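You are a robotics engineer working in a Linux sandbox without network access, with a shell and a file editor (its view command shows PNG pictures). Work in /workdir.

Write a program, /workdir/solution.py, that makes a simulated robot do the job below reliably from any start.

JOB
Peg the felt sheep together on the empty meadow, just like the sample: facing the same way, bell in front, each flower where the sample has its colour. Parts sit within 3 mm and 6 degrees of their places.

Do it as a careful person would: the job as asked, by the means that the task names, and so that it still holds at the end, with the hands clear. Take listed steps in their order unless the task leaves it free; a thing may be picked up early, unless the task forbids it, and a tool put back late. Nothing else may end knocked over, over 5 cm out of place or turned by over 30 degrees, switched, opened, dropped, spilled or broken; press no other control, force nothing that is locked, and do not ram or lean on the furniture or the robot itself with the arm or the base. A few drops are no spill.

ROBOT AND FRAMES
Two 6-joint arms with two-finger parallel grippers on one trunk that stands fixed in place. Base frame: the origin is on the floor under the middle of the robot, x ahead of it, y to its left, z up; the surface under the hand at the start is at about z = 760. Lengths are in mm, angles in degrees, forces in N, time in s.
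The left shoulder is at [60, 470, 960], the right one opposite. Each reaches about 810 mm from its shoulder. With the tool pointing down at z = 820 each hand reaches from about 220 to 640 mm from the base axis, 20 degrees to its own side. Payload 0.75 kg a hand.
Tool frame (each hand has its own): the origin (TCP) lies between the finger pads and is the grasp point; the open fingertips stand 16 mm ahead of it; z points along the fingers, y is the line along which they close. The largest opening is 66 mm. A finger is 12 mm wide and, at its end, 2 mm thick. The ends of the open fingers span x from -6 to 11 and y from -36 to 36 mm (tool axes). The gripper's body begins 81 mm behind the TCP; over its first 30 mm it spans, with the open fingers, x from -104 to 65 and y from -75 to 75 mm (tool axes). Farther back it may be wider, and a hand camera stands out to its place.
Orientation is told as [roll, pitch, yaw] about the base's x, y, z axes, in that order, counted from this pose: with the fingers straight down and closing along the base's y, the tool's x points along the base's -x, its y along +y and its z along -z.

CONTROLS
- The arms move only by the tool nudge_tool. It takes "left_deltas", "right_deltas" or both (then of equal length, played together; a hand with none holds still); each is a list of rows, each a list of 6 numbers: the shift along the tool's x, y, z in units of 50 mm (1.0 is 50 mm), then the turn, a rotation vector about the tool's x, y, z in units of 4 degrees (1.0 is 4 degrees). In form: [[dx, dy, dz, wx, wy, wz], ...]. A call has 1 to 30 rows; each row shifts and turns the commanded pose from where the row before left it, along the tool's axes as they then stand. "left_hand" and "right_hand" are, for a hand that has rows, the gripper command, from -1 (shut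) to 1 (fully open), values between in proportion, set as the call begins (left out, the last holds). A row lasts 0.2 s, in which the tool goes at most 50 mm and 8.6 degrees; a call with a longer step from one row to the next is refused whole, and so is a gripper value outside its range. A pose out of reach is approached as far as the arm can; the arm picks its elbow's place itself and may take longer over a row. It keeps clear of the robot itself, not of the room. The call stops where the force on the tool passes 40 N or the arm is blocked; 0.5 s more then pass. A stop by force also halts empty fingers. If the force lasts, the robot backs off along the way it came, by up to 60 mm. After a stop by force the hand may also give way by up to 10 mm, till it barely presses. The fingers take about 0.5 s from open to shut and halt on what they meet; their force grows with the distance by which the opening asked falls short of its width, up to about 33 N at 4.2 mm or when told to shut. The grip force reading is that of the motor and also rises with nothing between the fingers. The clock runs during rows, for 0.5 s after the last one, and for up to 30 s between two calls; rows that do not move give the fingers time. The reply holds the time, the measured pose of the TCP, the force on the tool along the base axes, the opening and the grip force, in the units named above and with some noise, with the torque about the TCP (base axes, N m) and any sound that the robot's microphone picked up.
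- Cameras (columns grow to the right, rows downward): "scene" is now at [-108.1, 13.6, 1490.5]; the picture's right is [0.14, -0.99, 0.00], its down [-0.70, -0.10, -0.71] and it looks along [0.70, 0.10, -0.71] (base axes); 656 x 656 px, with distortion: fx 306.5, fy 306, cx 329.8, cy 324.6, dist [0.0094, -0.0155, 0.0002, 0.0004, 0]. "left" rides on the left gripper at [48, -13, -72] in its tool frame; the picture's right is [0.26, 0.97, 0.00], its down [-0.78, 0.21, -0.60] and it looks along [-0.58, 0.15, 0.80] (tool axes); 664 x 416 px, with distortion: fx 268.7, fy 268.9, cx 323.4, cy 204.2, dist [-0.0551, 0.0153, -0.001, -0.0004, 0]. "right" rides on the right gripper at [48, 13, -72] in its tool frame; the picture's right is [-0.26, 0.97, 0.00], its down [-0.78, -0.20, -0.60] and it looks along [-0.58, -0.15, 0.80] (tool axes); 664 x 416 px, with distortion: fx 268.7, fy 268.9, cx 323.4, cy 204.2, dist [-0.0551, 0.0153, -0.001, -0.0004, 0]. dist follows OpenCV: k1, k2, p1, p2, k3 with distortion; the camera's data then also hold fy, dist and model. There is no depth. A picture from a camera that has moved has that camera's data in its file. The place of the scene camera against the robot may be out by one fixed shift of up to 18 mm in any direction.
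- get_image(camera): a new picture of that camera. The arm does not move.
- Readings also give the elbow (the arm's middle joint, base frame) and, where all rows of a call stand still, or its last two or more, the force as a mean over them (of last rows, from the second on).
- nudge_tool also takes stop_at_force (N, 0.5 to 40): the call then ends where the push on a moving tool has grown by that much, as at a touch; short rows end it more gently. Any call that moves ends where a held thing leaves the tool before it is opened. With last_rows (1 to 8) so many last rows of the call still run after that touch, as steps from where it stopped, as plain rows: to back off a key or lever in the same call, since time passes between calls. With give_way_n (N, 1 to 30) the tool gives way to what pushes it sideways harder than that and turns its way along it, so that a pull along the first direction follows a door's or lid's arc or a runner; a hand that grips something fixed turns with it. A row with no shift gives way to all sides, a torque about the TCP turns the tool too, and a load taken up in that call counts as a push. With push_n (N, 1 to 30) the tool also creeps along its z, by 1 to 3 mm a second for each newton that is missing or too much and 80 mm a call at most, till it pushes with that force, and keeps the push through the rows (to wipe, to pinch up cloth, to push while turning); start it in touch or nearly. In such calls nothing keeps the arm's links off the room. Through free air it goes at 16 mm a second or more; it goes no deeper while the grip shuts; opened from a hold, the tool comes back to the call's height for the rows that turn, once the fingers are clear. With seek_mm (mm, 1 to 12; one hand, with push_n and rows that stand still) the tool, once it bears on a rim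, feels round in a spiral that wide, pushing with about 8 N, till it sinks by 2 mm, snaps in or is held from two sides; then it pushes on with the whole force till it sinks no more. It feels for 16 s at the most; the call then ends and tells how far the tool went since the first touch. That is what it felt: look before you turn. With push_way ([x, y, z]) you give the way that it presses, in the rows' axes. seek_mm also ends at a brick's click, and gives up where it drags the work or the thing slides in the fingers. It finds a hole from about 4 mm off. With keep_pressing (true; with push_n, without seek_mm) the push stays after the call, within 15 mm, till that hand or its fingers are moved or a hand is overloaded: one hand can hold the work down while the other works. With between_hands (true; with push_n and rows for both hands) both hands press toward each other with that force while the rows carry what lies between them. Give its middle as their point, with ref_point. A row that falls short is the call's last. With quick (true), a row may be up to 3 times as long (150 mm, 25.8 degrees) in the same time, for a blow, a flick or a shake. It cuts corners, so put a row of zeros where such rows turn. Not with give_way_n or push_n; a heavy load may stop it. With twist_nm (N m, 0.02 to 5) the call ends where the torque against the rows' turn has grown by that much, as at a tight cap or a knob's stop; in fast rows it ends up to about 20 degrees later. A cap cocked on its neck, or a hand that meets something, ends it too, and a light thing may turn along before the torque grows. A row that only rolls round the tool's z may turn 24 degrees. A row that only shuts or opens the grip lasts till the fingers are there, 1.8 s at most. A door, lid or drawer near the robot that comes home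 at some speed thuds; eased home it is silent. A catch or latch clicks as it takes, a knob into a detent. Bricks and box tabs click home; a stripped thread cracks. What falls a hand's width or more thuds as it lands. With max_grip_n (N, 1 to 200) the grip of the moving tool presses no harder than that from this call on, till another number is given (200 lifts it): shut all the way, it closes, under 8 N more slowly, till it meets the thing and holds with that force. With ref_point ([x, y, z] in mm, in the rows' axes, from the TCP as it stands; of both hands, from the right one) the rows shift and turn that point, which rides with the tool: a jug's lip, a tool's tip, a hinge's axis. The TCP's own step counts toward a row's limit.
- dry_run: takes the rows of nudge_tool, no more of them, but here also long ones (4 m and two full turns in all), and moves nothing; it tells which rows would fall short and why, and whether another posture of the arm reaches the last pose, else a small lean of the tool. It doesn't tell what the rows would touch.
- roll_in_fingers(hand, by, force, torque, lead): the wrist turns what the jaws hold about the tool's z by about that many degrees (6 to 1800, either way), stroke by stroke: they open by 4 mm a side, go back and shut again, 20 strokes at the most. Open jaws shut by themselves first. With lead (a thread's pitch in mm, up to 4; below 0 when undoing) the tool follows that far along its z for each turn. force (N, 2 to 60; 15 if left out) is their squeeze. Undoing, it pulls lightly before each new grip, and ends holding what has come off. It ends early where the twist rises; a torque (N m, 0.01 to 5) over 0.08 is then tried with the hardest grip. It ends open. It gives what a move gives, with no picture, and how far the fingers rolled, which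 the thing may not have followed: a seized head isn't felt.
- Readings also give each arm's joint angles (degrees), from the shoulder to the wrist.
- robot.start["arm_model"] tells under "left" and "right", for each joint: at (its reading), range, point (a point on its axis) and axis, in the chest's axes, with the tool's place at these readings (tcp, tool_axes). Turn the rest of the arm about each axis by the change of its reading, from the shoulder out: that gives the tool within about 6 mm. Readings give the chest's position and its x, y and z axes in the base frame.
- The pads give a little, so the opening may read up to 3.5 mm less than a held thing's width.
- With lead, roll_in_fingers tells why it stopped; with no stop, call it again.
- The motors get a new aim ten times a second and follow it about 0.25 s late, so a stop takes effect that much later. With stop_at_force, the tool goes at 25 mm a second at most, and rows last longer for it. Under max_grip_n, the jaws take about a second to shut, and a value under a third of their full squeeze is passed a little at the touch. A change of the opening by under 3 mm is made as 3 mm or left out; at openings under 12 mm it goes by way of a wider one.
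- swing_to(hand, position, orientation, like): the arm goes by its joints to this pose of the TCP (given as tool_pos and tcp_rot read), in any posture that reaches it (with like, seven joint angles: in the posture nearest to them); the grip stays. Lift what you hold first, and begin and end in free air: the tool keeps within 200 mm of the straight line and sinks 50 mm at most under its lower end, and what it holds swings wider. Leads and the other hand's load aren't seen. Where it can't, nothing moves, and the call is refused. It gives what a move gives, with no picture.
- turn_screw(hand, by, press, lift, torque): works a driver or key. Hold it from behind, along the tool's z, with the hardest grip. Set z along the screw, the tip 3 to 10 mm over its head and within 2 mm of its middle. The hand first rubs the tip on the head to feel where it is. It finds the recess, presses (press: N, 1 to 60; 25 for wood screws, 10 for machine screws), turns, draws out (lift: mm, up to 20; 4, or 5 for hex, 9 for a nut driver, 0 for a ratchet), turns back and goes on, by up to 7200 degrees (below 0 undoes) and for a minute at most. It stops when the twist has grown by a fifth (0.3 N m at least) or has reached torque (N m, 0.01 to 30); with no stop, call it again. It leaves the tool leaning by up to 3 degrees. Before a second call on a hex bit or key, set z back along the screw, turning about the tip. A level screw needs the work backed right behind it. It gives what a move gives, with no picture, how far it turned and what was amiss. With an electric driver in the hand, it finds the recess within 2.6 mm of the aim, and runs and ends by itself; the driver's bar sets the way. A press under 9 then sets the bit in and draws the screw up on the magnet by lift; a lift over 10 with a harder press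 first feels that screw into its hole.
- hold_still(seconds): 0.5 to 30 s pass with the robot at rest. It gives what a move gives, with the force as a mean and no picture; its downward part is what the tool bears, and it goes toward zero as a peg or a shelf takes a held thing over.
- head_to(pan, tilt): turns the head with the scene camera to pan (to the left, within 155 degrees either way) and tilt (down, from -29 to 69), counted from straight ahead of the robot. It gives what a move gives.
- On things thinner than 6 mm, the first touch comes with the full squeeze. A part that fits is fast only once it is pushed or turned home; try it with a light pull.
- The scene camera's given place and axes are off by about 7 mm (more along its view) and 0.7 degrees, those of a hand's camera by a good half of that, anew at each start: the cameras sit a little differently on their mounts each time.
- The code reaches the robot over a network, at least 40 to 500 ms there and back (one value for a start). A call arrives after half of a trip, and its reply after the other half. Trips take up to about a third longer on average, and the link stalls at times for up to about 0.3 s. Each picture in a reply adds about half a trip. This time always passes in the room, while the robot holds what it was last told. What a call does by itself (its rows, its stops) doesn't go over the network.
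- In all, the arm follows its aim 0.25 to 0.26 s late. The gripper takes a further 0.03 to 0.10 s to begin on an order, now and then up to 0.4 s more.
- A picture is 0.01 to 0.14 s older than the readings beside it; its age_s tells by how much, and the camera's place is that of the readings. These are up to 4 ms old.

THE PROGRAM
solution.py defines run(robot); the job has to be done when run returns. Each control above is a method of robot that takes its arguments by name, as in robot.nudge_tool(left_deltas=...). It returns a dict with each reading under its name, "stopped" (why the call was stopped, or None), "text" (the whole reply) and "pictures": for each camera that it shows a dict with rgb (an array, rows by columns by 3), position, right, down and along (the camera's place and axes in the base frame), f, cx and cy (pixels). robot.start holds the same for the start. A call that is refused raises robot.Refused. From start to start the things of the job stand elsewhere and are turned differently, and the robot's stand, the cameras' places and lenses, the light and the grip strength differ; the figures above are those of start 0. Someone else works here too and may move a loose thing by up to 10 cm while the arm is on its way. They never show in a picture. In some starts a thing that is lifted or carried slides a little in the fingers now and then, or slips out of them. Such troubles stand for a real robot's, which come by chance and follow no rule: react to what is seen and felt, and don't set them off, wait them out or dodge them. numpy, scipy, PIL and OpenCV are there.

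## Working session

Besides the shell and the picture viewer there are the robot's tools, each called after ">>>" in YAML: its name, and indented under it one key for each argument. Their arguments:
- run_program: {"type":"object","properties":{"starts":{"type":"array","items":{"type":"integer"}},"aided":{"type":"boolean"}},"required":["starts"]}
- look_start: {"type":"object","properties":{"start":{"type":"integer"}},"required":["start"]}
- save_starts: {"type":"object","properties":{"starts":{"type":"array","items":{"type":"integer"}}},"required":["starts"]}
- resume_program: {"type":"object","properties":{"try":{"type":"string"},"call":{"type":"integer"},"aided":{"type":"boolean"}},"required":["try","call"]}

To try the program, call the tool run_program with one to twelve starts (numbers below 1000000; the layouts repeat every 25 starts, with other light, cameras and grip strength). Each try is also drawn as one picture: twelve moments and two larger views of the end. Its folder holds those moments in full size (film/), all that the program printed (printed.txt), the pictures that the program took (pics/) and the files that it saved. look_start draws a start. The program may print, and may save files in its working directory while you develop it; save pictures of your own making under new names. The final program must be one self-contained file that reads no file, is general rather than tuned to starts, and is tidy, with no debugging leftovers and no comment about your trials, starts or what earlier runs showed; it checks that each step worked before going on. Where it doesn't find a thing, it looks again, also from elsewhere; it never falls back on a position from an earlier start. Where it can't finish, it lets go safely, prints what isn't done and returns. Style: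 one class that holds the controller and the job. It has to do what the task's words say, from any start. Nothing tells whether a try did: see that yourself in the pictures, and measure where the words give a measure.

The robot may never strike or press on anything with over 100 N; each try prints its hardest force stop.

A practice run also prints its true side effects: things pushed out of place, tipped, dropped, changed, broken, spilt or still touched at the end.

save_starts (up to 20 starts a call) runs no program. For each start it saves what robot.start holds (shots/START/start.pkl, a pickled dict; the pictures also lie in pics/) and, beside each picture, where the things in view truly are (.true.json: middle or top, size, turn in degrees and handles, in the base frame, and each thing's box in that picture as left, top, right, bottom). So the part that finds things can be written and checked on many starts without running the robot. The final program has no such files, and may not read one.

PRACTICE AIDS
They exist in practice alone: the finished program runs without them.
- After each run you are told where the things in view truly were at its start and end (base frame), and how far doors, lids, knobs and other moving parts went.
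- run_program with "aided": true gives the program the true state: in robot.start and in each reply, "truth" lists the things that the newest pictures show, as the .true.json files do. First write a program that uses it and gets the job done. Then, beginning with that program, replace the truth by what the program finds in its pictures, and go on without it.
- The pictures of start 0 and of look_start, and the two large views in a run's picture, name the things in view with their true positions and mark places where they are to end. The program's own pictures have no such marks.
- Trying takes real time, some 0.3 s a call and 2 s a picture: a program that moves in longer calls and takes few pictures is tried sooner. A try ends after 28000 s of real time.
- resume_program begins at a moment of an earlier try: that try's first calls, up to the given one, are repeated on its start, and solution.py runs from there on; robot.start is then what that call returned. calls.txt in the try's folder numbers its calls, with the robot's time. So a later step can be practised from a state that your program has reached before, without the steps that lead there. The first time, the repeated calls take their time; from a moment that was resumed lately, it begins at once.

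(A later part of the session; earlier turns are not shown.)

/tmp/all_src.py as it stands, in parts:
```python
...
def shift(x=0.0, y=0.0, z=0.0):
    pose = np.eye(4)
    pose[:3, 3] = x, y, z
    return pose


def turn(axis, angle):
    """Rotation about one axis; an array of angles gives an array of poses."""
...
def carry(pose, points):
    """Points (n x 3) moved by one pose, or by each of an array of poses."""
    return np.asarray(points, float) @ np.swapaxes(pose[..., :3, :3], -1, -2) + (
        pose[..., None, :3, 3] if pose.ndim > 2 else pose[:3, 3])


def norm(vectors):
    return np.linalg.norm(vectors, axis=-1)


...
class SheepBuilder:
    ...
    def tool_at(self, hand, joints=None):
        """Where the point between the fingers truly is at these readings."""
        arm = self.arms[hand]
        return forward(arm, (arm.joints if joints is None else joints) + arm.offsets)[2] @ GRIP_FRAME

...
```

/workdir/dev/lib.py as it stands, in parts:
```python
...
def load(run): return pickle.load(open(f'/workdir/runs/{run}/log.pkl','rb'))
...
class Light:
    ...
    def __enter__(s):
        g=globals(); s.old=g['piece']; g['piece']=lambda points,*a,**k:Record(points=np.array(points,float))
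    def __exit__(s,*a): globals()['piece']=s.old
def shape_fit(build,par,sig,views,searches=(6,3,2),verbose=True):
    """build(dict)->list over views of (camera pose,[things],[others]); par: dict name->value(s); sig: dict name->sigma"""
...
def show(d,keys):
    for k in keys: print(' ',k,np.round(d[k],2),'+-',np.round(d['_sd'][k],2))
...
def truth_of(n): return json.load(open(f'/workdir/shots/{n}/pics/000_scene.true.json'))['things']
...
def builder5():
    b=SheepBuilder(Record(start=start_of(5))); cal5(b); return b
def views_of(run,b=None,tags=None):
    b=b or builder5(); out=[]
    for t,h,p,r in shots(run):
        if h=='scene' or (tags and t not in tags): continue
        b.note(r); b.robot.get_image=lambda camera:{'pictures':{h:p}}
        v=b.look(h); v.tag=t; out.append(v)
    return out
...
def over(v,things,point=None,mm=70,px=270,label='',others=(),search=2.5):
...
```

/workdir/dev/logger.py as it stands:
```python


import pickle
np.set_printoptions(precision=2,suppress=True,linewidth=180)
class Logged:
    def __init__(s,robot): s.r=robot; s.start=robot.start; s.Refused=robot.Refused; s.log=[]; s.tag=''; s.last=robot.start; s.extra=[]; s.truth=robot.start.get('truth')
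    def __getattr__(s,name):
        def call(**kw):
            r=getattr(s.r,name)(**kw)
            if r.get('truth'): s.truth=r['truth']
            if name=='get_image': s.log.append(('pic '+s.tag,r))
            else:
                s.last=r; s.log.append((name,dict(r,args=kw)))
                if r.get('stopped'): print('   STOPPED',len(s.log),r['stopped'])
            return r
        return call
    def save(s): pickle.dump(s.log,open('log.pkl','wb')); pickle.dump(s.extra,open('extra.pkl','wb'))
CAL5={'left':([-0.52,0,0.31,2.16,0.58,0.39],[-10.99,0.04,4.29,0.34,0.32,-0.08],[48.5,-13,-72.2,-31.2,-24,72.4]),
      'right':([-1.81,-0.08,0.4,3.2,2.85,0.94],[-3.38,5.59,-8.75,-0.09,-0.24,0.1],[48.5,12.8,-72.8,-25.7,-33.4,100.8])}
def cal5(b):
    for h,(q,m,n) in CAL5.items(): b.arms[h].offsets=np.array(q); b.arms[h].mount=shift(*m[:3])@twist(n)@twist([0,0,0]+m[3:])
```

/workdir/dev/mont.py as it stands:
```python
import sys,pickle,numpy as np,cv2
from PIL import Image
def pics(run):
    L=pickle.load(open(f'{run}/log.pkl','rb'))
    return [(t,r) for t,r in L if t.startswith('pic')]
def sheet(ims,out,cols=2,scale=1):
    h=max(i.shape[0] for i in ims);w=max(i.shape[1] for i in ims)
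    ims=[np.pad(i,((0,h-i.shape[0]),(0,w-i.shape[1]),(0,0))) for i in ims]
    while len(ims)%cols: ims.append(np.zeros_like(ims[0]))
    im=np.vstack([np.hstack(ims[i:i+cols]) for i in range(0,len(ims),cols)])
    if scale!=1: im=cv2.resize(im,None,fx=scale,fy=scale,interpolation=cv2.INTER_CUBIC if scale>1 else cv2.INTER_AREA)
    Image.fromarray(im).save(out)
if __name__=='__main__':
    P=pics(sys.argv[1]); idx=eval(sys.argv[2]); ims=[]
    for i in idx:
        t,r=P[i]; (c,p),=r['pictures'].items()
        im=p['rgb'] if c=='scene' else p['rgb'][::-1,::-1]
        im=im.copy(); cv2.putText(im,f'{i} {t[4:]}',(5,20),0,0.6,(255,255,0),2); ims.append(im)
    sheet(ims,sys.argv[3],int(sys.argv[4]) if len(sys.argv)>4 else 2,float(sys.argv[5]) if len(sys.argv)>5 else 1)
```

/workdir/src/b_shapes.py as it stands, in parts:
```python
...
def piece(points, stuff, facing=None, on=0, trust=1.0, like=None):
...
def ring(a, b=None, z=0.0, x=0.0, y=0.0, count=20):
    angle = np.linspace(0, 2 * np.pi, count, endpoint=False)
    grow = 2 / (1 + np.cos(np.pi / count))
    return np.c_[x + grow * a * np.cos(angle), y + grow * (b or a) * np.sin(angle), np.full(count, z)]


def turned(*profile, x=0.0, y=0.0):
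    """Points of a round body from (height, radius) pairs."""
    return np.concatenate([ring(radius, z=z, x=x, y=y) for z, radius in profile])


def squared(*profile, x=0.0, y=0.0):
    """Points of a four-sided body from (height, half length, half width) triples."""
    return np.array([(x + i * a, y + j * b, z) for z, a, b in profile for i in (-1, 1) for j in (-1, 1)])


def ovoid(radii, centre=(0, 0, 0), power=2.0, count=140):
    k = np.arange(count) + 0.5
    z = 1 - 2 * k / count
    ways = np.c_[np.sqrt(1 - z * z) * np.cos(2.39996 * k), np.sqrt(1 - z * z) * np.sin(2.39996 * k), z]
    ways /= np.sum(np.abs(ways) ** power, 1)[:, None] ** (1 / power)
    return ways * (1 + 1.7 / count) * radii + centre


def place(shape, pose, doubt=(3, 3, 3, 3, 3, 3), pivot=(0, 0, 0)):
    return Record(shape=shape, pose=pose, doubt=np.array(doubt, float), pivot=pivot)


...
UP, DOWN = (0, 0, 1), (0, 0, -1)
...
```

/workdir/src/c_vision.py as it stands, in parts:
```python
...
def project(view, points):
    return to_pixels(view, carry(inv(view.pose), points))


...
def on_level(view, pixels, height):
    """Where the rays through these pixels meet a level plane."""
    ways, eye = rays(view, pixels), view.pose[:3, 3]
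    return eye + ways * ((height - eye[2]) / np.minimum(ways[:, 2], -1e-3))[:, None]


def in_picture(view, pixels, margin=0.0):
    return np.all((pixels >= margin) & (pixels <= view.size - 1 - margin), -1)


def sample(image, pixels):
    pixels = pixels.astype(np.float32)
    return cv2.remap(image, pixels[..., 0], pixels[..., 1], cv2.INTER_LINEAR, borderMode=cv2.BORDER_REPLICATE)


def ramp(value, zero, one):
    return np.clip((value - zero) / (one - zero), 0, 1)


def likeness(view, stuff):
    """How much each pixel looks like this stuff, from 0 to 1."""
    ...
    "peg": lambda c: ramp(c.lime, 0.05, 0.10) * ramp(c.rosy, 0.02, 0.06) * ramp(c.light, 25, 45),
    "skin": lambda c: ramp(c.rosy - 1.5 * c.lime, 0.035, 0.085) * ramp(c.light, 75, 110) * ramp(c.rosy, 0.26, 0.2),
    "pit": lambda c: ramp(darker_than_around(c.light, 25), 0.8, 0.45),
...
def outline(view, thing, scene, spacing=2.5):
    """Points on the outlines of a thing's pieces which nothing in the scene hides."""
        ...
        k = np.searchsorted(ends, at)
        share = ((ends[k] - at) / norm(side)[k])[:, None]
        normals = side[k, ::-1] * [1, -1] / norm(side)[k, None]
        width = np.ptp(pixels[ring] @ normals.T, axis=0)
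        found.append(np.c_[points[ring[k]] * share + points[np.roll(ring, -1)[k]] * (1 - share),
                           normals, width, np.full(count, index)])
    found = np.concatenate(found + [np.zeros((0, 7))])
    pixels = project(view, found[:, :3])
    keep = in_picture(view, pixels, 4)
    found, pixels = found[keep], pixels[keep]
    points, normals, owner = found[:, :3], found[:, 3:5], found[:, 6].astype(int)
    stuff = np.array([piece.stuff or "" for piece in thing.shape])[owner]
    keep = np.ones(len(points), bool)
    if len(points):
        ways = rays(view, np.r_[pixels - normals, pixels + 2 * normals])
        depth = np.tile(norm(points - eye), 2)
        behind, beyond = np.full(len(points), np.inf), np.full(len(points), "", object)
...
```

View /workdir/v_a.png

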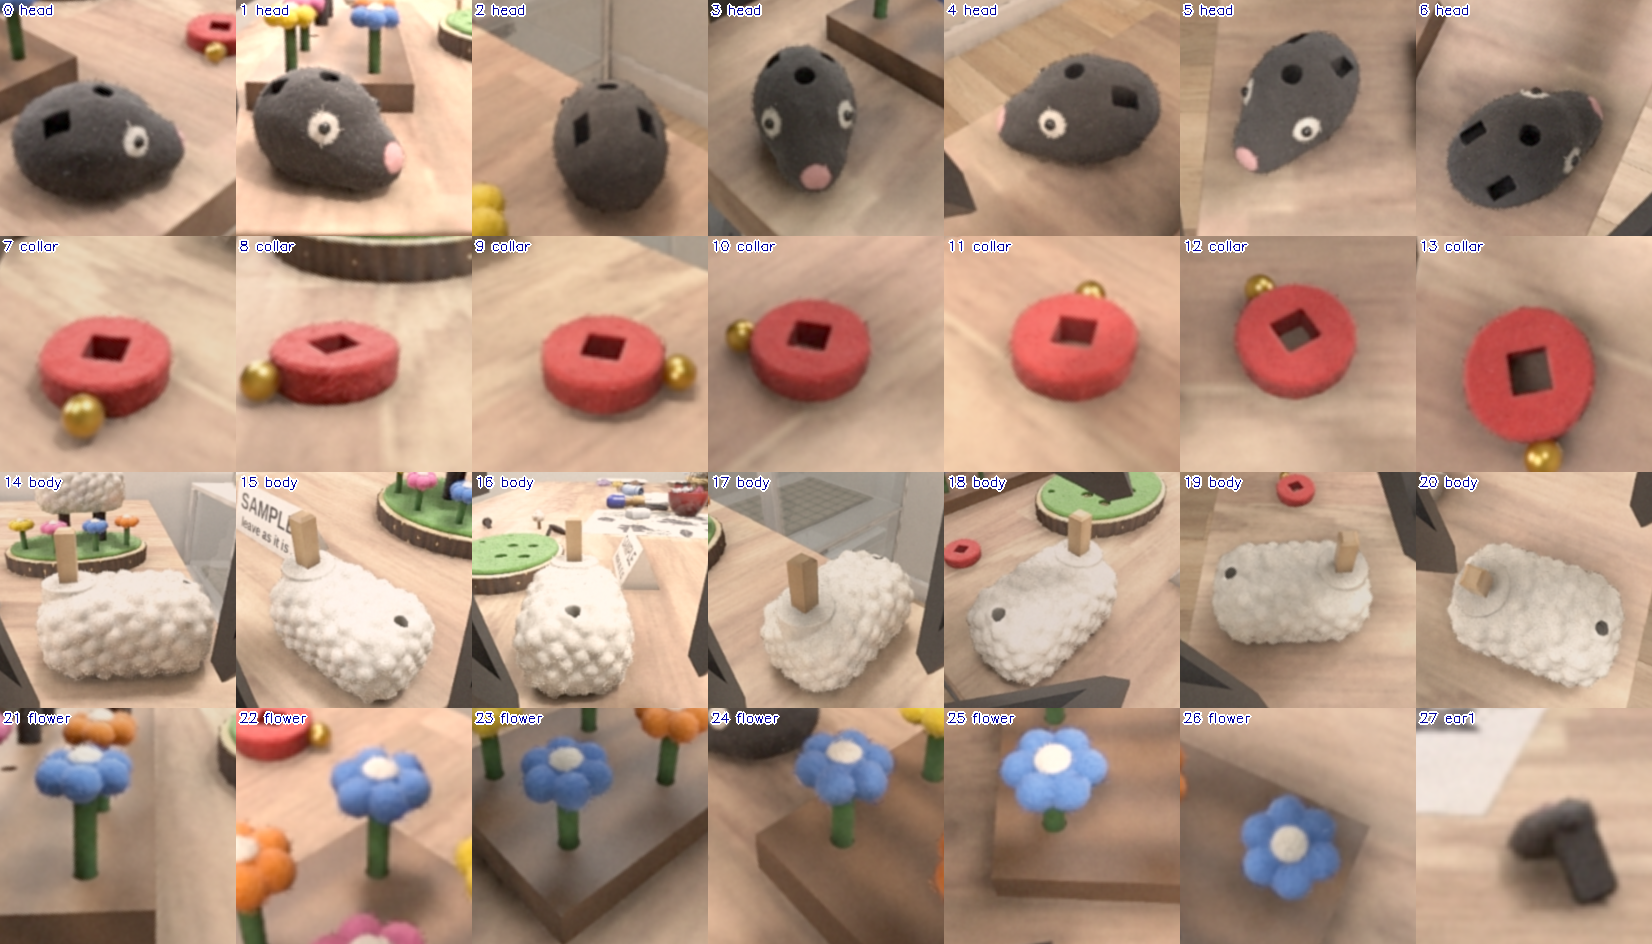

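View /workdir/v_b.png

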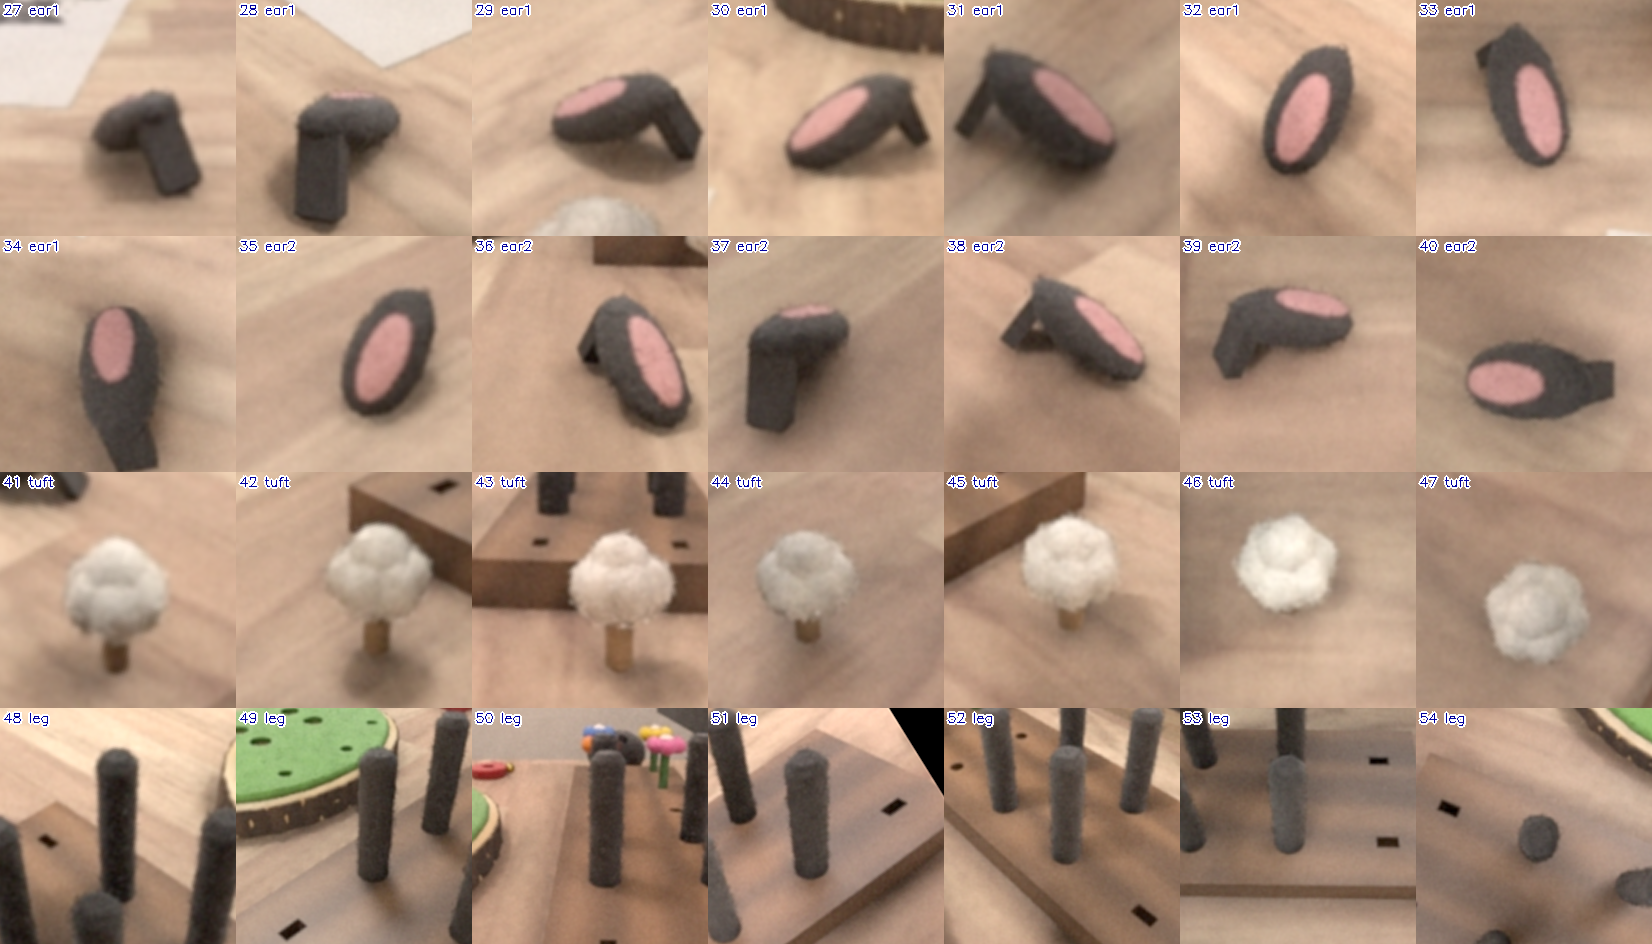

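```bash
cd /workdir && python3 - <<'E'
import re
s=open('src/c_vision.py').read()
s=s.replace("keep = in_picture(view, pixels, 4)","keep = in_picture(view, pixels, 4) & (found[:, 2] > thing.floor)")
s=s.replace("ramp(c.light, 75, 110) * ramp(c.rosy, 0.26, 0.2),","ramp(c.light, 75, 110) * ramp(c.rosy, 0.26, 0.2) * ramp(c.warm, 0.0, 0.04),")
open('src/c_vision.py','w').write(s)
s=open('src/b_shapes.py').read()
s=s.replace("doubt=np.array(doubt, float), pivot=pivot)","doubt=np.array(doubt, float), pivot=pivot, floor=-np.inf)")
open('src/b_shapes.py','w').write(s)
E
cat > dev/f3.py <<'E'
exec(open('/workdir/dev/lib.py').read())
b=builder5();V=views_of('007_start5',b);T=truth_of(5)
def disc(r,centre,az,el,r2=None):
    F=shift(*centre)@turn('z',az)@turn('y',90-el); return carry(F,ring(r,r2,count=12)),F[:3,2]
def top(p,xy):
    u=np.sum(np.abs((xy[:,:2]-[p['c'][0],0])/p['r'][:2])**p['pw'],1)
    return np.c_[xy[:,:2],p['c'][1]+p['r'][2]*np.maximum(1-u,0.01)**(1/p['pw'])]
def head(p):
    sh=[piece(ovoid(p['r'],(p['c'][0],0,p['c'][1]),p['pw']),'black',trust=.5),piece(np.r_[ovoid(p['sr'],(p['sc'][0],0,p['sc'][1])),ovoid(p['mr'],(p['mc'][0],0,p['mc'][1]))],'black',trust=.5)]
    sh.append(piece(top(p,ring(p['th'][1],x=p['th'][0],count=12)),'pit',(-.2,0,1)))
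    for s in(1,-1):
        sh.append(piece(top(p,squared((0,p['sl'][2],p['sl'][3]),x=p['sl'][0],y=s*p['sl'][1])),'pit',(0.1,s*.6,.8)))
        e=p['eye'];P,n=disc(e[3],(e[0],s*e[1],e[2]),s*e[4],e[5]);sh.append(piece(P,'white',n))
    e=p['nose'];P,n=disc(e[2],(e[0],0,e[1]),180,e[3]);sh.append(piece(P,'skin',n,on=1))
    return sh
def collar(p):
    r,h=p['r'],p['h']
    return [piece(turned((0,r-p['k']),(p['k'],r),(h-p['k'],r),(h,r-p['k'])),'red',trust=.5),piece(ovoid([p['b'][2]]*3,(p['b'][0],0,p['b'][1]),count=80),'gold'),piece(squared((h,p['s'],p['s'])),'pit',UP)]
def body(p):
    x=p['n'][0];z0,z1=p['n'][1:3];w,k=p['n'][3:5]
    return [piece(ovoid(p['r'],(0,0,p['cz']),p['pw'],count=200),'wool',trust=.1),piece(squared((z0,w,w),(z1-k*p['n'][5],w,w),(z1,w-k,w-k),x=x),'peg'),
      piece(turned((z0-6,p['d']),(z0,p['d']),x=x),None,like='wool'),piece(carry(shift(p['t'][0],0,p['t'][1])@turn('y',p['t'][3]),ring(p['t'][2],count=12)),'pit',(.3,0,1))]
def flower(p,colour='blue'):
    sh=[piece(turned((0,p['s']),(p['pz'],p['s'])),'stem')]
    for a in range(0,360,60): sh.append(piece(carry(turn('z',a),ovoid(p['pr'],(p['pc'],0,p['pz']),count=50)),colour,trust=.5))
    sh.append(piece(ring(p['w'][0],z=p['w'][1],count=12),'white',UP,on=1))
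    return sh
def ear(p):
    F=shift(0,*p['bc'])@turn('x',p['ba']);t=p['t']
    return [piece(carry(F,ovoid(p['br'],power=p['pw'])),'black',trust=.6),piece(squared((0,t[0]-t[3],t[1]-t[3]),(t[4],t[0],t[1]),(t[2],t[0],t[1])),'black'),
      piece(carry(F,ring(*p['pk'][:2],y=p['pk'][2],z=p['pk'][3],count=16)),'skin',F[:3,2])]
def tuft(p):
    sh=[piece(turned((0,p['s'][0]-p['s'][1]),(1,p['s'][0]),(15,p['s'][0])),'peg'),piece(ovoid([p['t'][0]]*3,(0,0,p['t'][1]),count=60),'wool',trust=.5)]
    for a in range(0,360,72): sh.append(piece(carry(turn('z',a),ovoid([p['l'][0]]*3,(p['l'][1],0,p['l'][2]),count=60)),'wool',trust=.5))
    return sh
def leg(p):
    r,k,c,h=p['l'];return [piece(turned((0,r-k),(c,r),(h-c,r),(h,r-k)),'black')]
P=dict(
 head=(head,[11],dict(r=[24,18,17],c=[4,17],pw=2,sr=[7,7,7],sc=[-21,11],mr=[12,13,13],mc=[-8,14],th=[-4,3],sl=[12,10,4.5,2.5],eye=[-12,13,22,4.7,125,20],nose=[-27,14,4,25]),dict(r=2,c=2,pw=.2,sr=2,sc=2,mr=2,mc=2,th=[3,.5],sl=[3,2,1,1],eye=[3,3,3,1,15,15],nose=[3,3,1,15]),0,80),
 collar=(collar,[10],dict(r=15,h=8,k=1,b=[-18.5,4.3,4.3],s=5),dict(r=1,h=1,k=.5,b=1,s=1),-4,60),
 body=(body,[9],dict(r=[44,27,22],cz=22,pw=3,n=[-28,46,72,4.5,1.5,1.5],d=13,t=[32,41,3,15]),dict(r=3,cz=2,pw=1,n=[4,3,2,1,.7,.5],t=[4,3,.5,10]),0,130),
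 flower=(flower,[7],dict(s=3,pz=37,pr=[4.6,4.3,3.8],pc=7,w=[4,42]),dict(s=.5,pz=2,pr=1,pc=1,w=1),0,65),
 ear=(ear,[12,13],dict(bc=[12,15.5],ba=0,br=[8,15,4.5],pw=2,t=[4,2,14,.5,1],pk=[4.5,9,2,3.8]),dict(bc=3,ba=10,br=2,pw=.2,t=[1,1,.01,.3,.3],pk=2),0,50),
 tuft=(tuft,[15],dict(s=[2.5,.3],t=[5.5,23.5],l=[6,4.3,17]),dict(s=.5,t=2,l=2),0,50),
 leg=(leg,[2],dict(l=[5.5,2,3,56]),dict(l=[.5,1,1,1]),0,80))
def go(name):
    fn,ids,par,sig,dx,mm=P[name];par={k:np.array(v,float) if np.ndim(v) else v for k,v in par.items()};sig=dict(sig)
    views=[v for v in V if v.tag.startswith(name)];which=[int(v.tag.endswith('2')) for v in views]
    par['o']=np.array([T[i]['centre'][:2]+[T[i]['foot_top_z'][0] if name!='ear' else 760,T[i]['yaw']] for i in ids],float);par['e']=np.zeros((len(views),6));par['tilt']=-31.
    if name=='ear': par['o'][:,2]=761;par['o'][:,:2]-=[10*np.array([-np.sin(np.radians(y)),np.cos(np.radians(y))]) for y in par['o'][:,3]]*np.array(0.)
    def build(p):
        sh=fn(p);B=[]
        for k,v in enumerate(views):
            o=p['o'][which[k]];t=place(sh,shift(*o[:3])@turn('z',o[3])@shift(-dx)@turn('x',p['tilt'] if name=='ear' else 0))
            if name in('leg','flower'): t.floor=777
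            B.append((b.tool_at(v.hand,v.joints+p['e'][k])@b.arms[v.hand].mount,[t],v.fingers))
        return B
    so=[4,4,1.5,8 if name not in('tuft','flower') else 30]*len(ids)
    d,B=shape_fit(build,par,dict(o=so,e=.15),views,searches=(16,10,6),verbose=False);par.update(d)
    so=[4,4,.5,3]*len(ids)
    for srch in((6,4),(3,2)):
        d,B=shape_fit(build,par,dict(sig,o=so,e=.1),views,searches=srch);par.update(d)
    print(name);show(d,list(sig)+['o']);print('  e',d['e'].std(0),[T[i]['centre']+[T[i]['yaw']] for i in ids])
    return [over(v,x[1],carry(x[1][0].pose,(np.concatenate([q.points for q in x[1][0].shape]).min(0)+np.concatenate([q.points for q in x[1][0].shape]).max(0))/2),mm,236) for v,x in zip(views,B)][:7]
if __name__=='__main__':
    sheet(sum([go(n) for n in sys.argv[1:]],[]),'v_a.png',7)
E
time python3 dev/f3.py head collar body flower ear tuft leg
```

```text
search 6 n 832 mad 0.295 out 0.085
search 4 n 842 mad 0.282 out 0.07
search 3 n 832 mad 0.257 out 0.043
search 2 n 826 mad 0.23 out 0.027
head
  r [23.87 18.24 18.95] +- [0.23 0.13 0.41]
  c [ 4.82 15.67] +- [0.9  0.64]
  pw 2.0 +- 0.03
  sr [4.89 9.58 6.95] +- [1.04 0.45 1.08]
  sc [-22.23  10.84] +- [1.13 0.71]
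  mr [11.91 14.48 13.22] +- [1.87 0.7  1.55]
  mc [-8.26 13.39] +- [1.59 1.05]
  th [-1.57  3.34] +- [0.89 0.07]
  sl [13.51  9.69  4.3   2.47] +- [0.9  0.07 0.09 0.06]
  eye [-10.03  12.29  22.51   4.64 122.65  23.87] +- [0.89 0.11 0.55 0.1  1.95 2.08]
  nose [-26.67  13.08   4.46  17.53] +- [0.89 0.73 0.17 3.66]
  o [[ 275.28 -226.39  757.99  141.58]] +- [[0.75 0.62 0.46 0.2 ]]
  e [0.09 0.09 0.14 0.06 0.13 0.04] [[284.0, -226.0, 777.0, 142.0]]
search 6 n 759 mad 0.162 out 0.021
search 4 n 750 mad 0.162 out 0.012
search 3 n 753 mad 0.156 out 0.013
search 2 n 751 mad 0.144 out 0.008
collar
  r 14.98 +- 0.07
  h 8.83 +- 0.18
  k 1.04 +- 0.15
  b [-18.78   4.69   3.88] +- [0.12 0.18 0.06]
  s 4.74 +- 0.05
  o [[ 378.89 -199.74  759.86   31.25]] +- [[0.33 0.33 0.33 0.3 ]]
  e [0.07 0.06 0.06 0.03 0.05 0.01] [[387.0, -197.0, 764.0, 32.0]]
search 6 n 922 mad 0.302 out 0.052
search 4 n 912 mad 0.292 out 0.025
search 3 n 899 mad 0.27 out 0.013
search 2 n 862 mad 0.247 out 0.01
body
  r [44.13 27.91 19.67] +- [0.35 0.28 0.63]
  cz 21.9 +- 0.7
  pw 3.62 +- 0.17
  n [-27.6   45.2   69.18   4.46   0.64   1.5 ] +- [0.22 0.62 0.65 0.04 0.35 0.46]
  t [32.66 41.71  3.32 15.07] +- [0.25 0.6  0.08 3.19]
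  o [[ 486.03 -198.76  761.37  -86.9 ]] +- [[0.34 0.41 0.47 0.14]]
  e [0.09 0.09 0.07 0.1  0.06 0.09] [[494.0, -195.0, 796.0, -86.0]]
search 6 n 219 mad 0.677 out 0.356
search 4 n 206 mad 0.408 out 0.257
search 3 n 218 mad 0.361 out 0.206
search 2 n 207 mad 0.279 out 0.116
flower
  s 2.87 +- 0.11
  pz 37.89 +- 0.54
  pr [4.51 4.67 4.19] +- [0.33 0.3  0.23]
  pc 7.56 +- 0.3
  w [ 4.38 42.36] +- [0.19 0.54]
  o [[ 299.11 -156.99  763.61  -91.29]] +- [[0.42 0.37 0.45 1.23]]
  e [0.14 0.1  0.25 0.09 0.17 0.05] [[302.0, -158.0, 785.0, -92.0]]
search 6 n 168 mad 0.491 out 0.274
search 4 n 176 mad 0.462 out 0.205
search 3 n 174 mad 0.296 out 0.126
search 2 n 176 mad 0.284 out 0.074
ear
  bc [10.09 13.54] +- [1.13 0.78]
  ba -10.33 +- 2.14
  br [ 5.96 13.67  2.42] +- [0.29 1.1  1.21]
  pw 1.95 +- 0.17
  t [ 4.29  2.49 14.    0.59  1.05] +- [0.26 0.37 0.01 0.27 0.29]
  pk [3.32 8.38 0.59 2.96] +- [0.1  0.21 1.09 0.41]
  o [[443.63  97.28 762.43 -45.57]
 [322.49 157.74 762.03  26.42]] +- [[0.55 0.51 0.41 1.68]
 [0.55 0.66 0.44 1.61]]
  e [0.12 0.06 0.11 0.05 0.09 0.  ] [[444.0, 101.0, 764.0, -64.0], [322.0, 159.0, 764.0, 24.0]]
search 6 n 349 mad 0.434 out 0.14
search 4 n 356 mad 0.409 out 0.146
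search 3 n 352 mad 0.367 out 0.108
search 2 n 339 mad 0.311 out 0.059
tuft
  s [ 2.86 -0.08] +- [0.26 0.32]
  t [ 6.64 22.63] +- [0.48 0.7 ]
  l [ 6.64  3.11 19.85] +- [0.34 0.39 0.35]
  o [[283.02  86.58 758.82 -75.12]] +- [[0.36 0.36 0.38 1.66]]
  e [0.06 0.11 0.1  0.04 0.04 0.01] [[287.0, 89.0, 774.0, -75.0]]
search 6 n 209 mad 0.267 out 0.057
search 4 n 219 mad 0.324 out 0.037
search 3 n 219 mad 0.295 out 0.027
search 2 n 213 mad 0.219 out 0.019
leg
  l [ 5.35  1.72  2.22 55.96] +- [0.07 0.36 0.32 0.6 ]
  o [[302.07  -1.12 761.79 -97.02]] +- [[0.4  0.35 0.46 2.77]]
  e [0.09 0.1  0.05 0.04 0.07 0.03] [[307.0, 2.0, 792.0, -92.0]]
real	0m26.280s
user	0m36.647s
sys	0m0.691s
```

View /workdir/v_a.png

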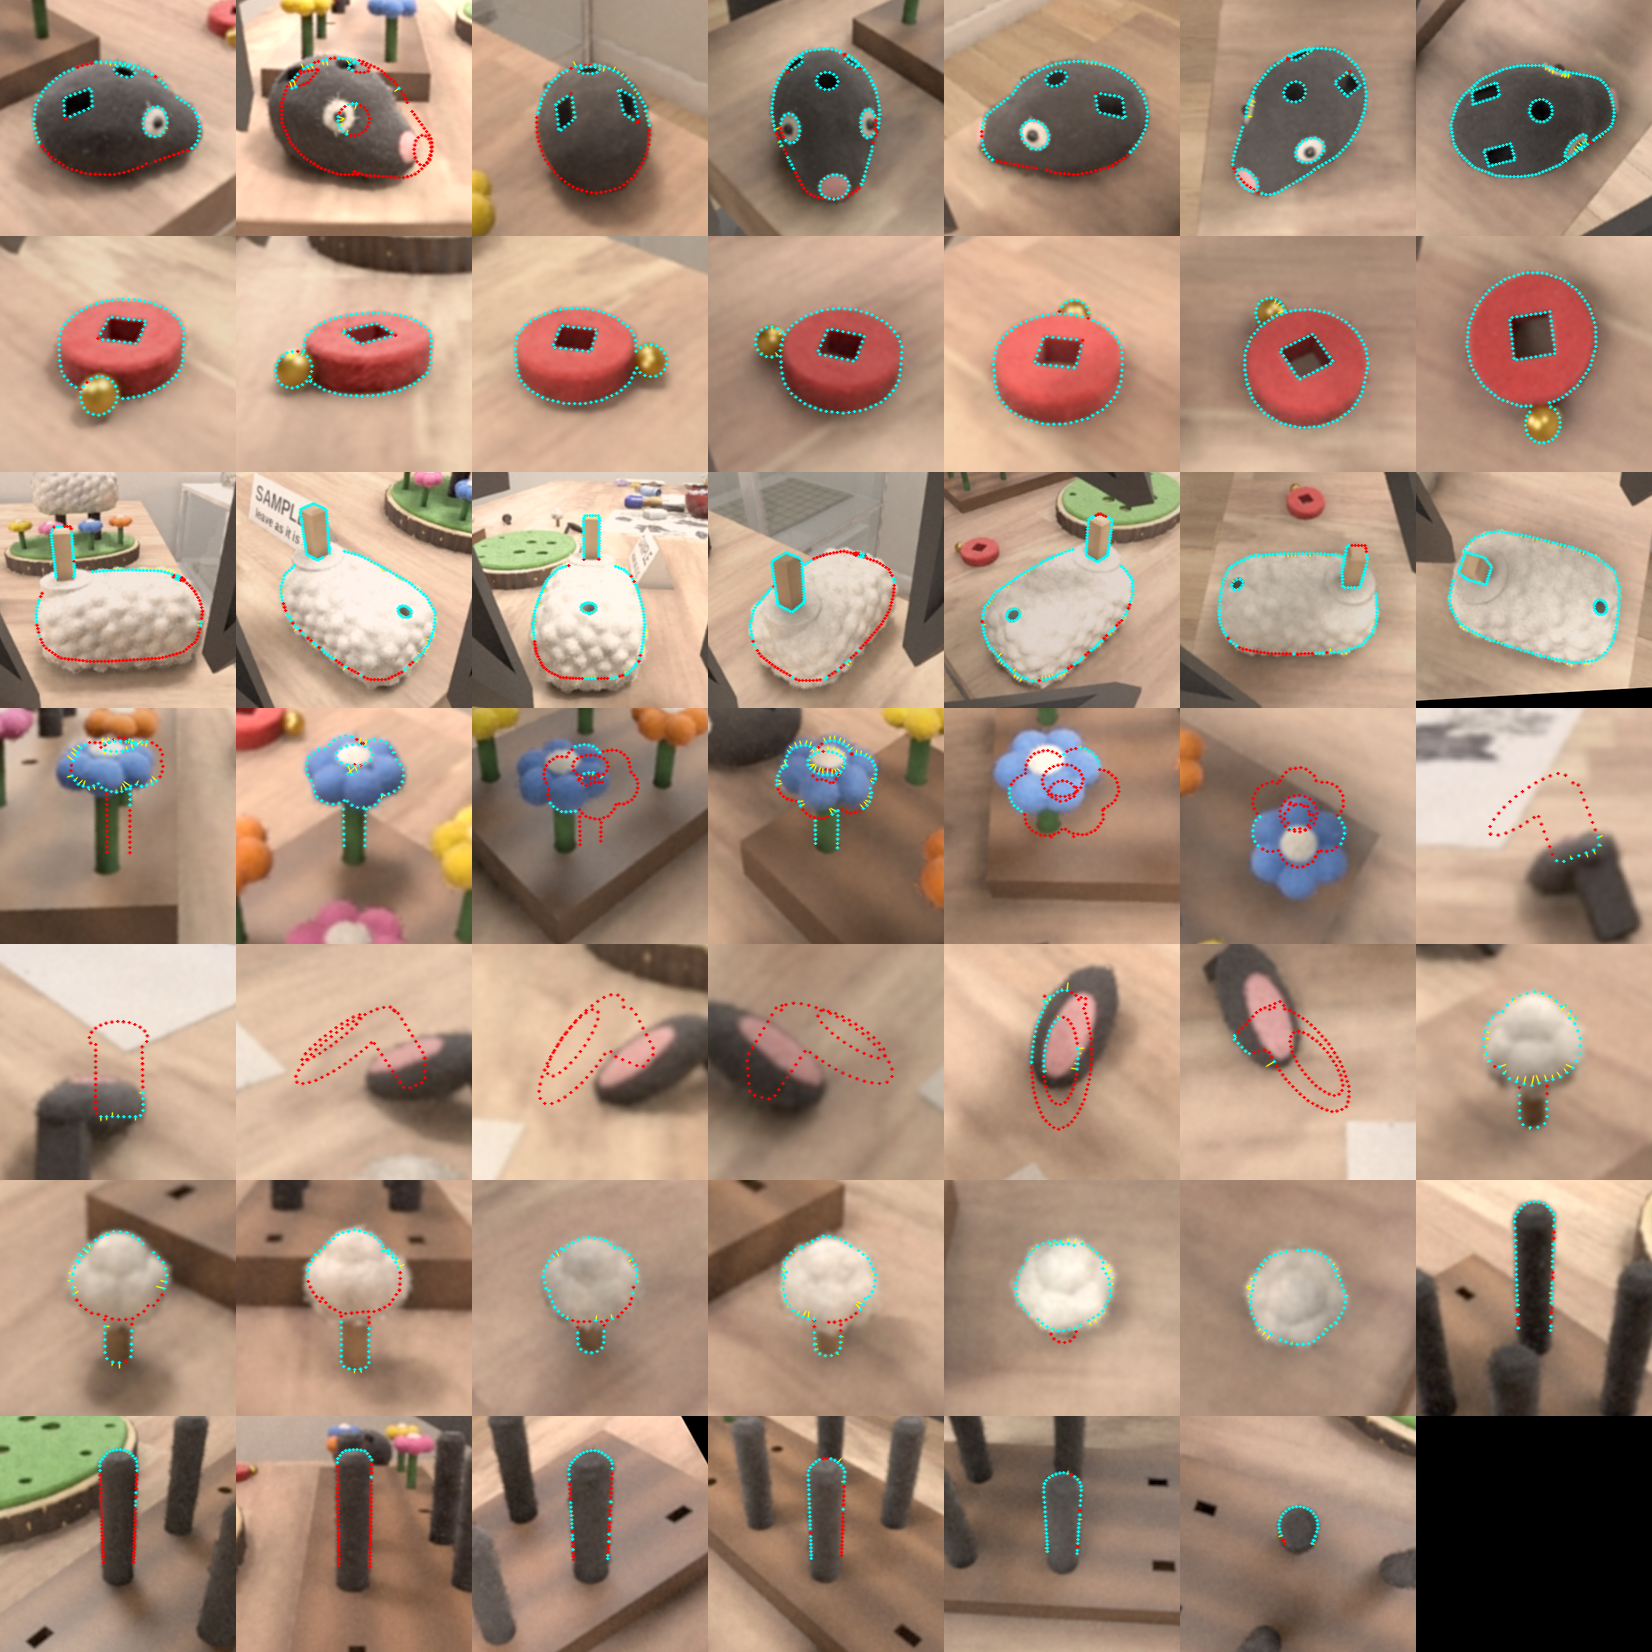

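```bash
cd /workdir && cat >> src/c_vision.py <<'E'

def slide(view, thing, scene, reach):
    """The shift in the picture, up to reach pixels, that best puts a thing's outline on its edges, and its score."""
    line = outline(view, thing, scene)
    if len(line.points) < 8:
        return np.zeros(2), 0.0
    steps = np.arange(-reach, reach + 0.1, 1.0 if reach < 12 else 1.5)
    shifts = np.stack(np.meshgrid(steps, steps), -1).reshape(-1, 2)
    weight = np.sqrt([thing.shape[index].trust for index in line.owner])
    across = line.normals * np.clip(line.width / 3, 0.8, 1.8)[:, None]
    score = np.zeros(len(shifts))
    for stuff in set(line.stuff):
        mine = line.stuff == stuff
        inner, outer = (sample(likeness(view, stuff), (line.pixels + way * across)[mine] + shifts[:, None])
                        for way in (-1, 1))
        score += (inner - outer) @ weight[mine] / (weight.sum() + 10)
    best = np.argmax(score * (1 - 0.25 * (norm(shifts) / reach) ** 2))
    return shifts[best], score[best]


def search(view, thing, poses, reach, scene=()):
    """Try a thing at these poses, each slid level by up to reach mm; the tried poses, best first."""
    tried = []
    for pose in poses:
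        trial = place(thing.shape, pose, floor=thing.floor)
        middle = carry(pose, thing.pivot)
        pixels = reach * view.lens[0, 0] / norm(middle - view.pose[:3, 3])
        step, score = slide(view, trial, [trial, *scene, *view.fingers], np.clip(pixels, 2, 40))
        moved = on_level(view, project(view, [middle]) + step, middle[2])[0] - middle
        tried.append(Record(pose=shift(*moved) @ pose, score=score))
    return sorted(tried, key=lambda trial: -trial.score)
E
python3 - <<'E'
s=open('/workdir/src/b_shapes.py').read()
s=s.replace("def place(shape, pose, doubt=(3, 3, 3, 3, 3, 3), pivot=(0, 0, 0)):","def place(shape, pose, doubt=(3, 3, 3, 3, 3, 3), floor=-np.inf):")
s=s.replace("    return Record(shape=shape, pose=pose, doubt=np.array(doubt, float), pivot=pivot, floor=-np.inf)","""    \"\"\"A shape at a pose that may be out by the doubt, in its own axes; what lies below the floor is hidden.\"\"\"
    return Record(shape=shape, pose=pose, doubt=np.array(doubt, float), pivot=shape[0].centre, floor=floor)""")
open('/workdir/src/b_shapes.py','w').write(s)
s=open('/workdir/dev/lib.py').read()
s=s.replace("Record(points=np.array(points,float))","Record(points=np.array(points,float),centre=0)")
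open('/workdir/dev/lib.py','w').write(s)
s=open('/workdir/dev/f3.py').read()
s=s.replace("""    if name=='ear': par['o'][:,2]=761;""","""    if name=='ear': par['o'][:,2]=761
    if 0:""")
s=s.replace("""    so=[4,4,1.5,8""","""    for rep in range(2):
      P_=[];B=build(par)
      for k,v in enumerate(views):
        v.pose=B[k][0];t=B[k][1][0];r=search(v,t,[t.pose],25 if rep==0 else 8)[0];P_.append(r.pose[:2,3]-t.pose[:2,3])
        if rep:
            step,sc=slide(v,t,[t]+v.fingers,14); line=outline(v,t,[t])
            mid=carry(t.pose,t.pivot); f=lambda e:project(Record(**dict(vars(v),pose=b.tool_at(v.hand,v.joints+e)@b.arms[v.hand].mount)),[mid])[0]
            J=np.array([(f(np.eye(6)[j]*.1)-f(np.zeros(6)))/.1 for j in range(6)]).T; par['e'][k]=np.linalg.pinv(J)@step
      for w in set(which):
        if not rep: par['o'][w,:2]+=np.median([p for p,x in zip(P_,which) if x==w],0)
    so=[4,4,1.5,8""").replace("searches=(16,10,6),verbose=False);par.update(d)","searches=(6,),verbose=False);par.update(d)")
s=s.replace("e=.15)","e=.3)").replace("e=.1)","e=.15)")
s=s.replace("    print(name);","    pickle.dump((d,[(V.index(v),x[0],x[1][0]) for v,x in zip(views,B)]),open(f'dev/f3_{name}.pkl','wb'))\n    print(name);")
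s=s.replace("b=builder5();V=views_of('007_start5',b)","b=builder5();V=views_of('007_start5',b);V=type('L',(list,),{'index':lambda s,v:[id(x) for x in s].index(id(v))})(V)")
open('/workdir/dev/f3.py','w').write(s)
E
python3 dev/f3.py head collar body flower ear tuft leg | grep -v "+-" ; cat > dev/f4.py <<'E'
exec(open('/workdir/dev/lib.py').read())
V=views_of('007_start5');S={}
for name in 'head collar body flower ear tuft leg'.split():
    for k,cam,t in pickle.load(open(f'dev/f3_{name}.pkl','rb'))[1]:
        v=V[k];v.pose=cam;l=outline(v,t,[t]+v.fingers)
        if not len(l.pixels): continue
        c=[sample(v.rgb,(l.pixels+w*l.normals)[:,None])[:,0] for w in(-2,2.5)]
        for s in set(l.stuff): S.setdefault((name,s),[]).append(np.c_[c[0],c[1]][l.stuff==s])
def feat(c): t=c.sum(1)+20; return np.c_[c.mean(1),100*(c[:,0]-c[:,1])/t,100*(c[:,1]-c[:,2])/t]
for k,x in S.items():
    x=np.concatenate(x);print(k[0],k[1],'in',np.percentile(feat(x[:,:3]),[5,50,95],axis=0).T.round().astype(int).tolist(),'out',np.percentile(feat(x[:,3:]),[5,50,95],axis=0).T.round().astype(int).tolist())
E
python3 dev/f4.py
```

```text
search 6 n 906 mad 0.293 out 0.076
search 4 n 913 mad 0.289 out 0.058
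search 3 n 904 mad 0.25 out 0.033
search 2 n 890 mad 0.23 out 0.021
head
  e [0.07 0.09 0.1  0.16 0.07 0.11] [[284.0, -226.0, 777.0, 142.0]]
search 6 n 760 mad 0.16 out 0.021
search 4 n 752 mad 0.166 out 0.015
search 3 n 754 mad 0.16 out 0.012
search 2 n 752 mad 0.142 out 0.008
collar
  e [0.09 0.07 0.08 0.04 0.07 0.01] [[387.0, -197.0, 764.0, 32.0]]
search 6 n 925 mad 0.306 out 0.053
search 4 n 917 mad 0.291 out 0.027
search 3 n 895 mad 0.263 out 0.015
search 2 n 873 mad 0.252 out 0.01
body
  e [0.11 0.1  0.09 0.26 0.07 0.21] [[494.0, -195.0, 796.0, -86.0]]
search 6 n 579 mad 0.207 out 0.128
search 4 n 583 mad 0.198 out 0.099
search 3 n 579 mad 0.183 out 0.081
search 2 n 575 mad 0.162 out 0.056
flower
  e [0.31 0.21 0.18 0.12 0.21 0.03] [[302.0, -158.0, 785.0, -92.0]]
search 6 n 867 mad 0.584 out 0.198
search 4 n 865 mad 0.578 out 0.175
search 3 n 859 mad 0.519 out 0.151
search 2 n 842 mad 0.459 out 0.099
ear
  o [[423.82  94.57 759.25 -66.43]
 [0.5  0.54 0.4  0.42]]
  e [0.13 0.16 0.15 0.1  0.14 0.08] [[444.0, 101.0, 764.0, -64.0], [322.0, 159.0, 764.0, 24.0]]
search 6 n 348 mad 0.433 out 0.115
search 4 n 359 mad 0.37 out 0.125
search 3 n 357 mad 0.396 out 0.101
search 2 n 344 mad 0.312 out 0.052
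tuft
  e [0.12 0.19 0.16 0.05 0.09 0.03] [[287.0, 89.0, 774.0, -75.0]]
search 6 n 221 mad 0.295 out 0.027
search 4 n 214 mad 0.247 out 0.019
search 3 n 218 mad 0.239 out 0.014
search 2 n 212 mad 0.213 out 0.005
leg
  e [0.13 0.17 0.08 0.06 0.14 0.07] [[307.0, 2.0, 792.0, -92.0]]
head white in [[58, 153, 221], [2, 4, 5], [3, 4, 5]] out [[25, 49, 66], [3, 5, 7], [2, 3, 5]]
head black in [[21, 56, 131], [3, 5, 11], [1, 3, 6]] out [[26, 99, 188], [7, 9, 13], [4, 6, 8]]
head pit in [[2, 13, 62], [1, 4, 8], [-1, 2, 5]] out [[36, 58, 147], [2, 4, 8], [1, 2, 6]]
head skin in [[91, 166, 229], [10, 14, 16], [1, 2, 3]] out [[28, 61, 196], [5, 8, 10], [2, 4, 6]]
collar pit in [[14, 27, 64], [16, 49, 63], [0, 1, 5]] out [[82, 106, 149], [27, 38, 45], [1, 1, 2]]
collar gold in [[56, 77, 171], [6, 18, 23], [14, 22, 24]] out [[31, 100, 184], [8, 11, 44], [5, 7, 9]]
collar red in [[32, 84, 139], [27, 38, 44], [1, 2, 4]] out [[58, 112, 185], [8, 11, 15], [5, 6, 10]]
body wool in [[109, 161, 234], [3, 4, 7], [2, 4, 6]] out [[78, 135, 198], [4, 7, 9], [3, 6, 7]]
body peg in [[81, 113, 182], [6, 10, 12], [6, 9, 11]] out [[58, 160, 230], [-7, 4, 12], [2, 5, 17]]
body pit in [[39, 71, 198], [3, 4, 4], [3, 4, 6]] out [[148, 201, 244], [2, 3, 4], [2, 3, 4]]
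flower white in [[131, 201, 251], [1, 3, 4], [1, 2, 3]] out [[76, 117, 165], [-9, -7, 4], [-18, -14, -2]]
flower blue in [[52, 102, 171], [-8, -6, -3], [-17, -14, -9]] out [[46, 85, 184], [-8, 7, 11], [-7, 3, 8]]
flower stem in [[22, 41, 244], [-10, -7, 3], [-12, 18, 21]] out [[51, 110, 233], [-3, 6, 13], [-4, 5, 9]]
ear black in [[23, 48, 132], [4, 7, 13], [2, 4, 7]] out [[29, 103, 163], [7, 9, 11], [4, 6, 7]]
ear skin in [[96, 142, 171], [12, 14, 16], [1, 2, 2]] out [[32, 57, 148], [4, 9, 12], [2, 3, 6]]
tuft wool in [[117, 169, 220], [2, 4, 7], [3, 4, 6]] out [[47, 116, 161], [5, 8, 15], [4, 6, 9]]
tuft peg in [[35, 65, 117], [7, 14, 17], [6, 10, 12]] out [[68, 106, 127], [7, 9, 11], [5, 6, 7]]
leg black in [[21, 43, 77], [2, 6, 9], [2, 4, 6]] out [[30, 95, 178], [6, 9, 15], [3, 6, 9]]
```

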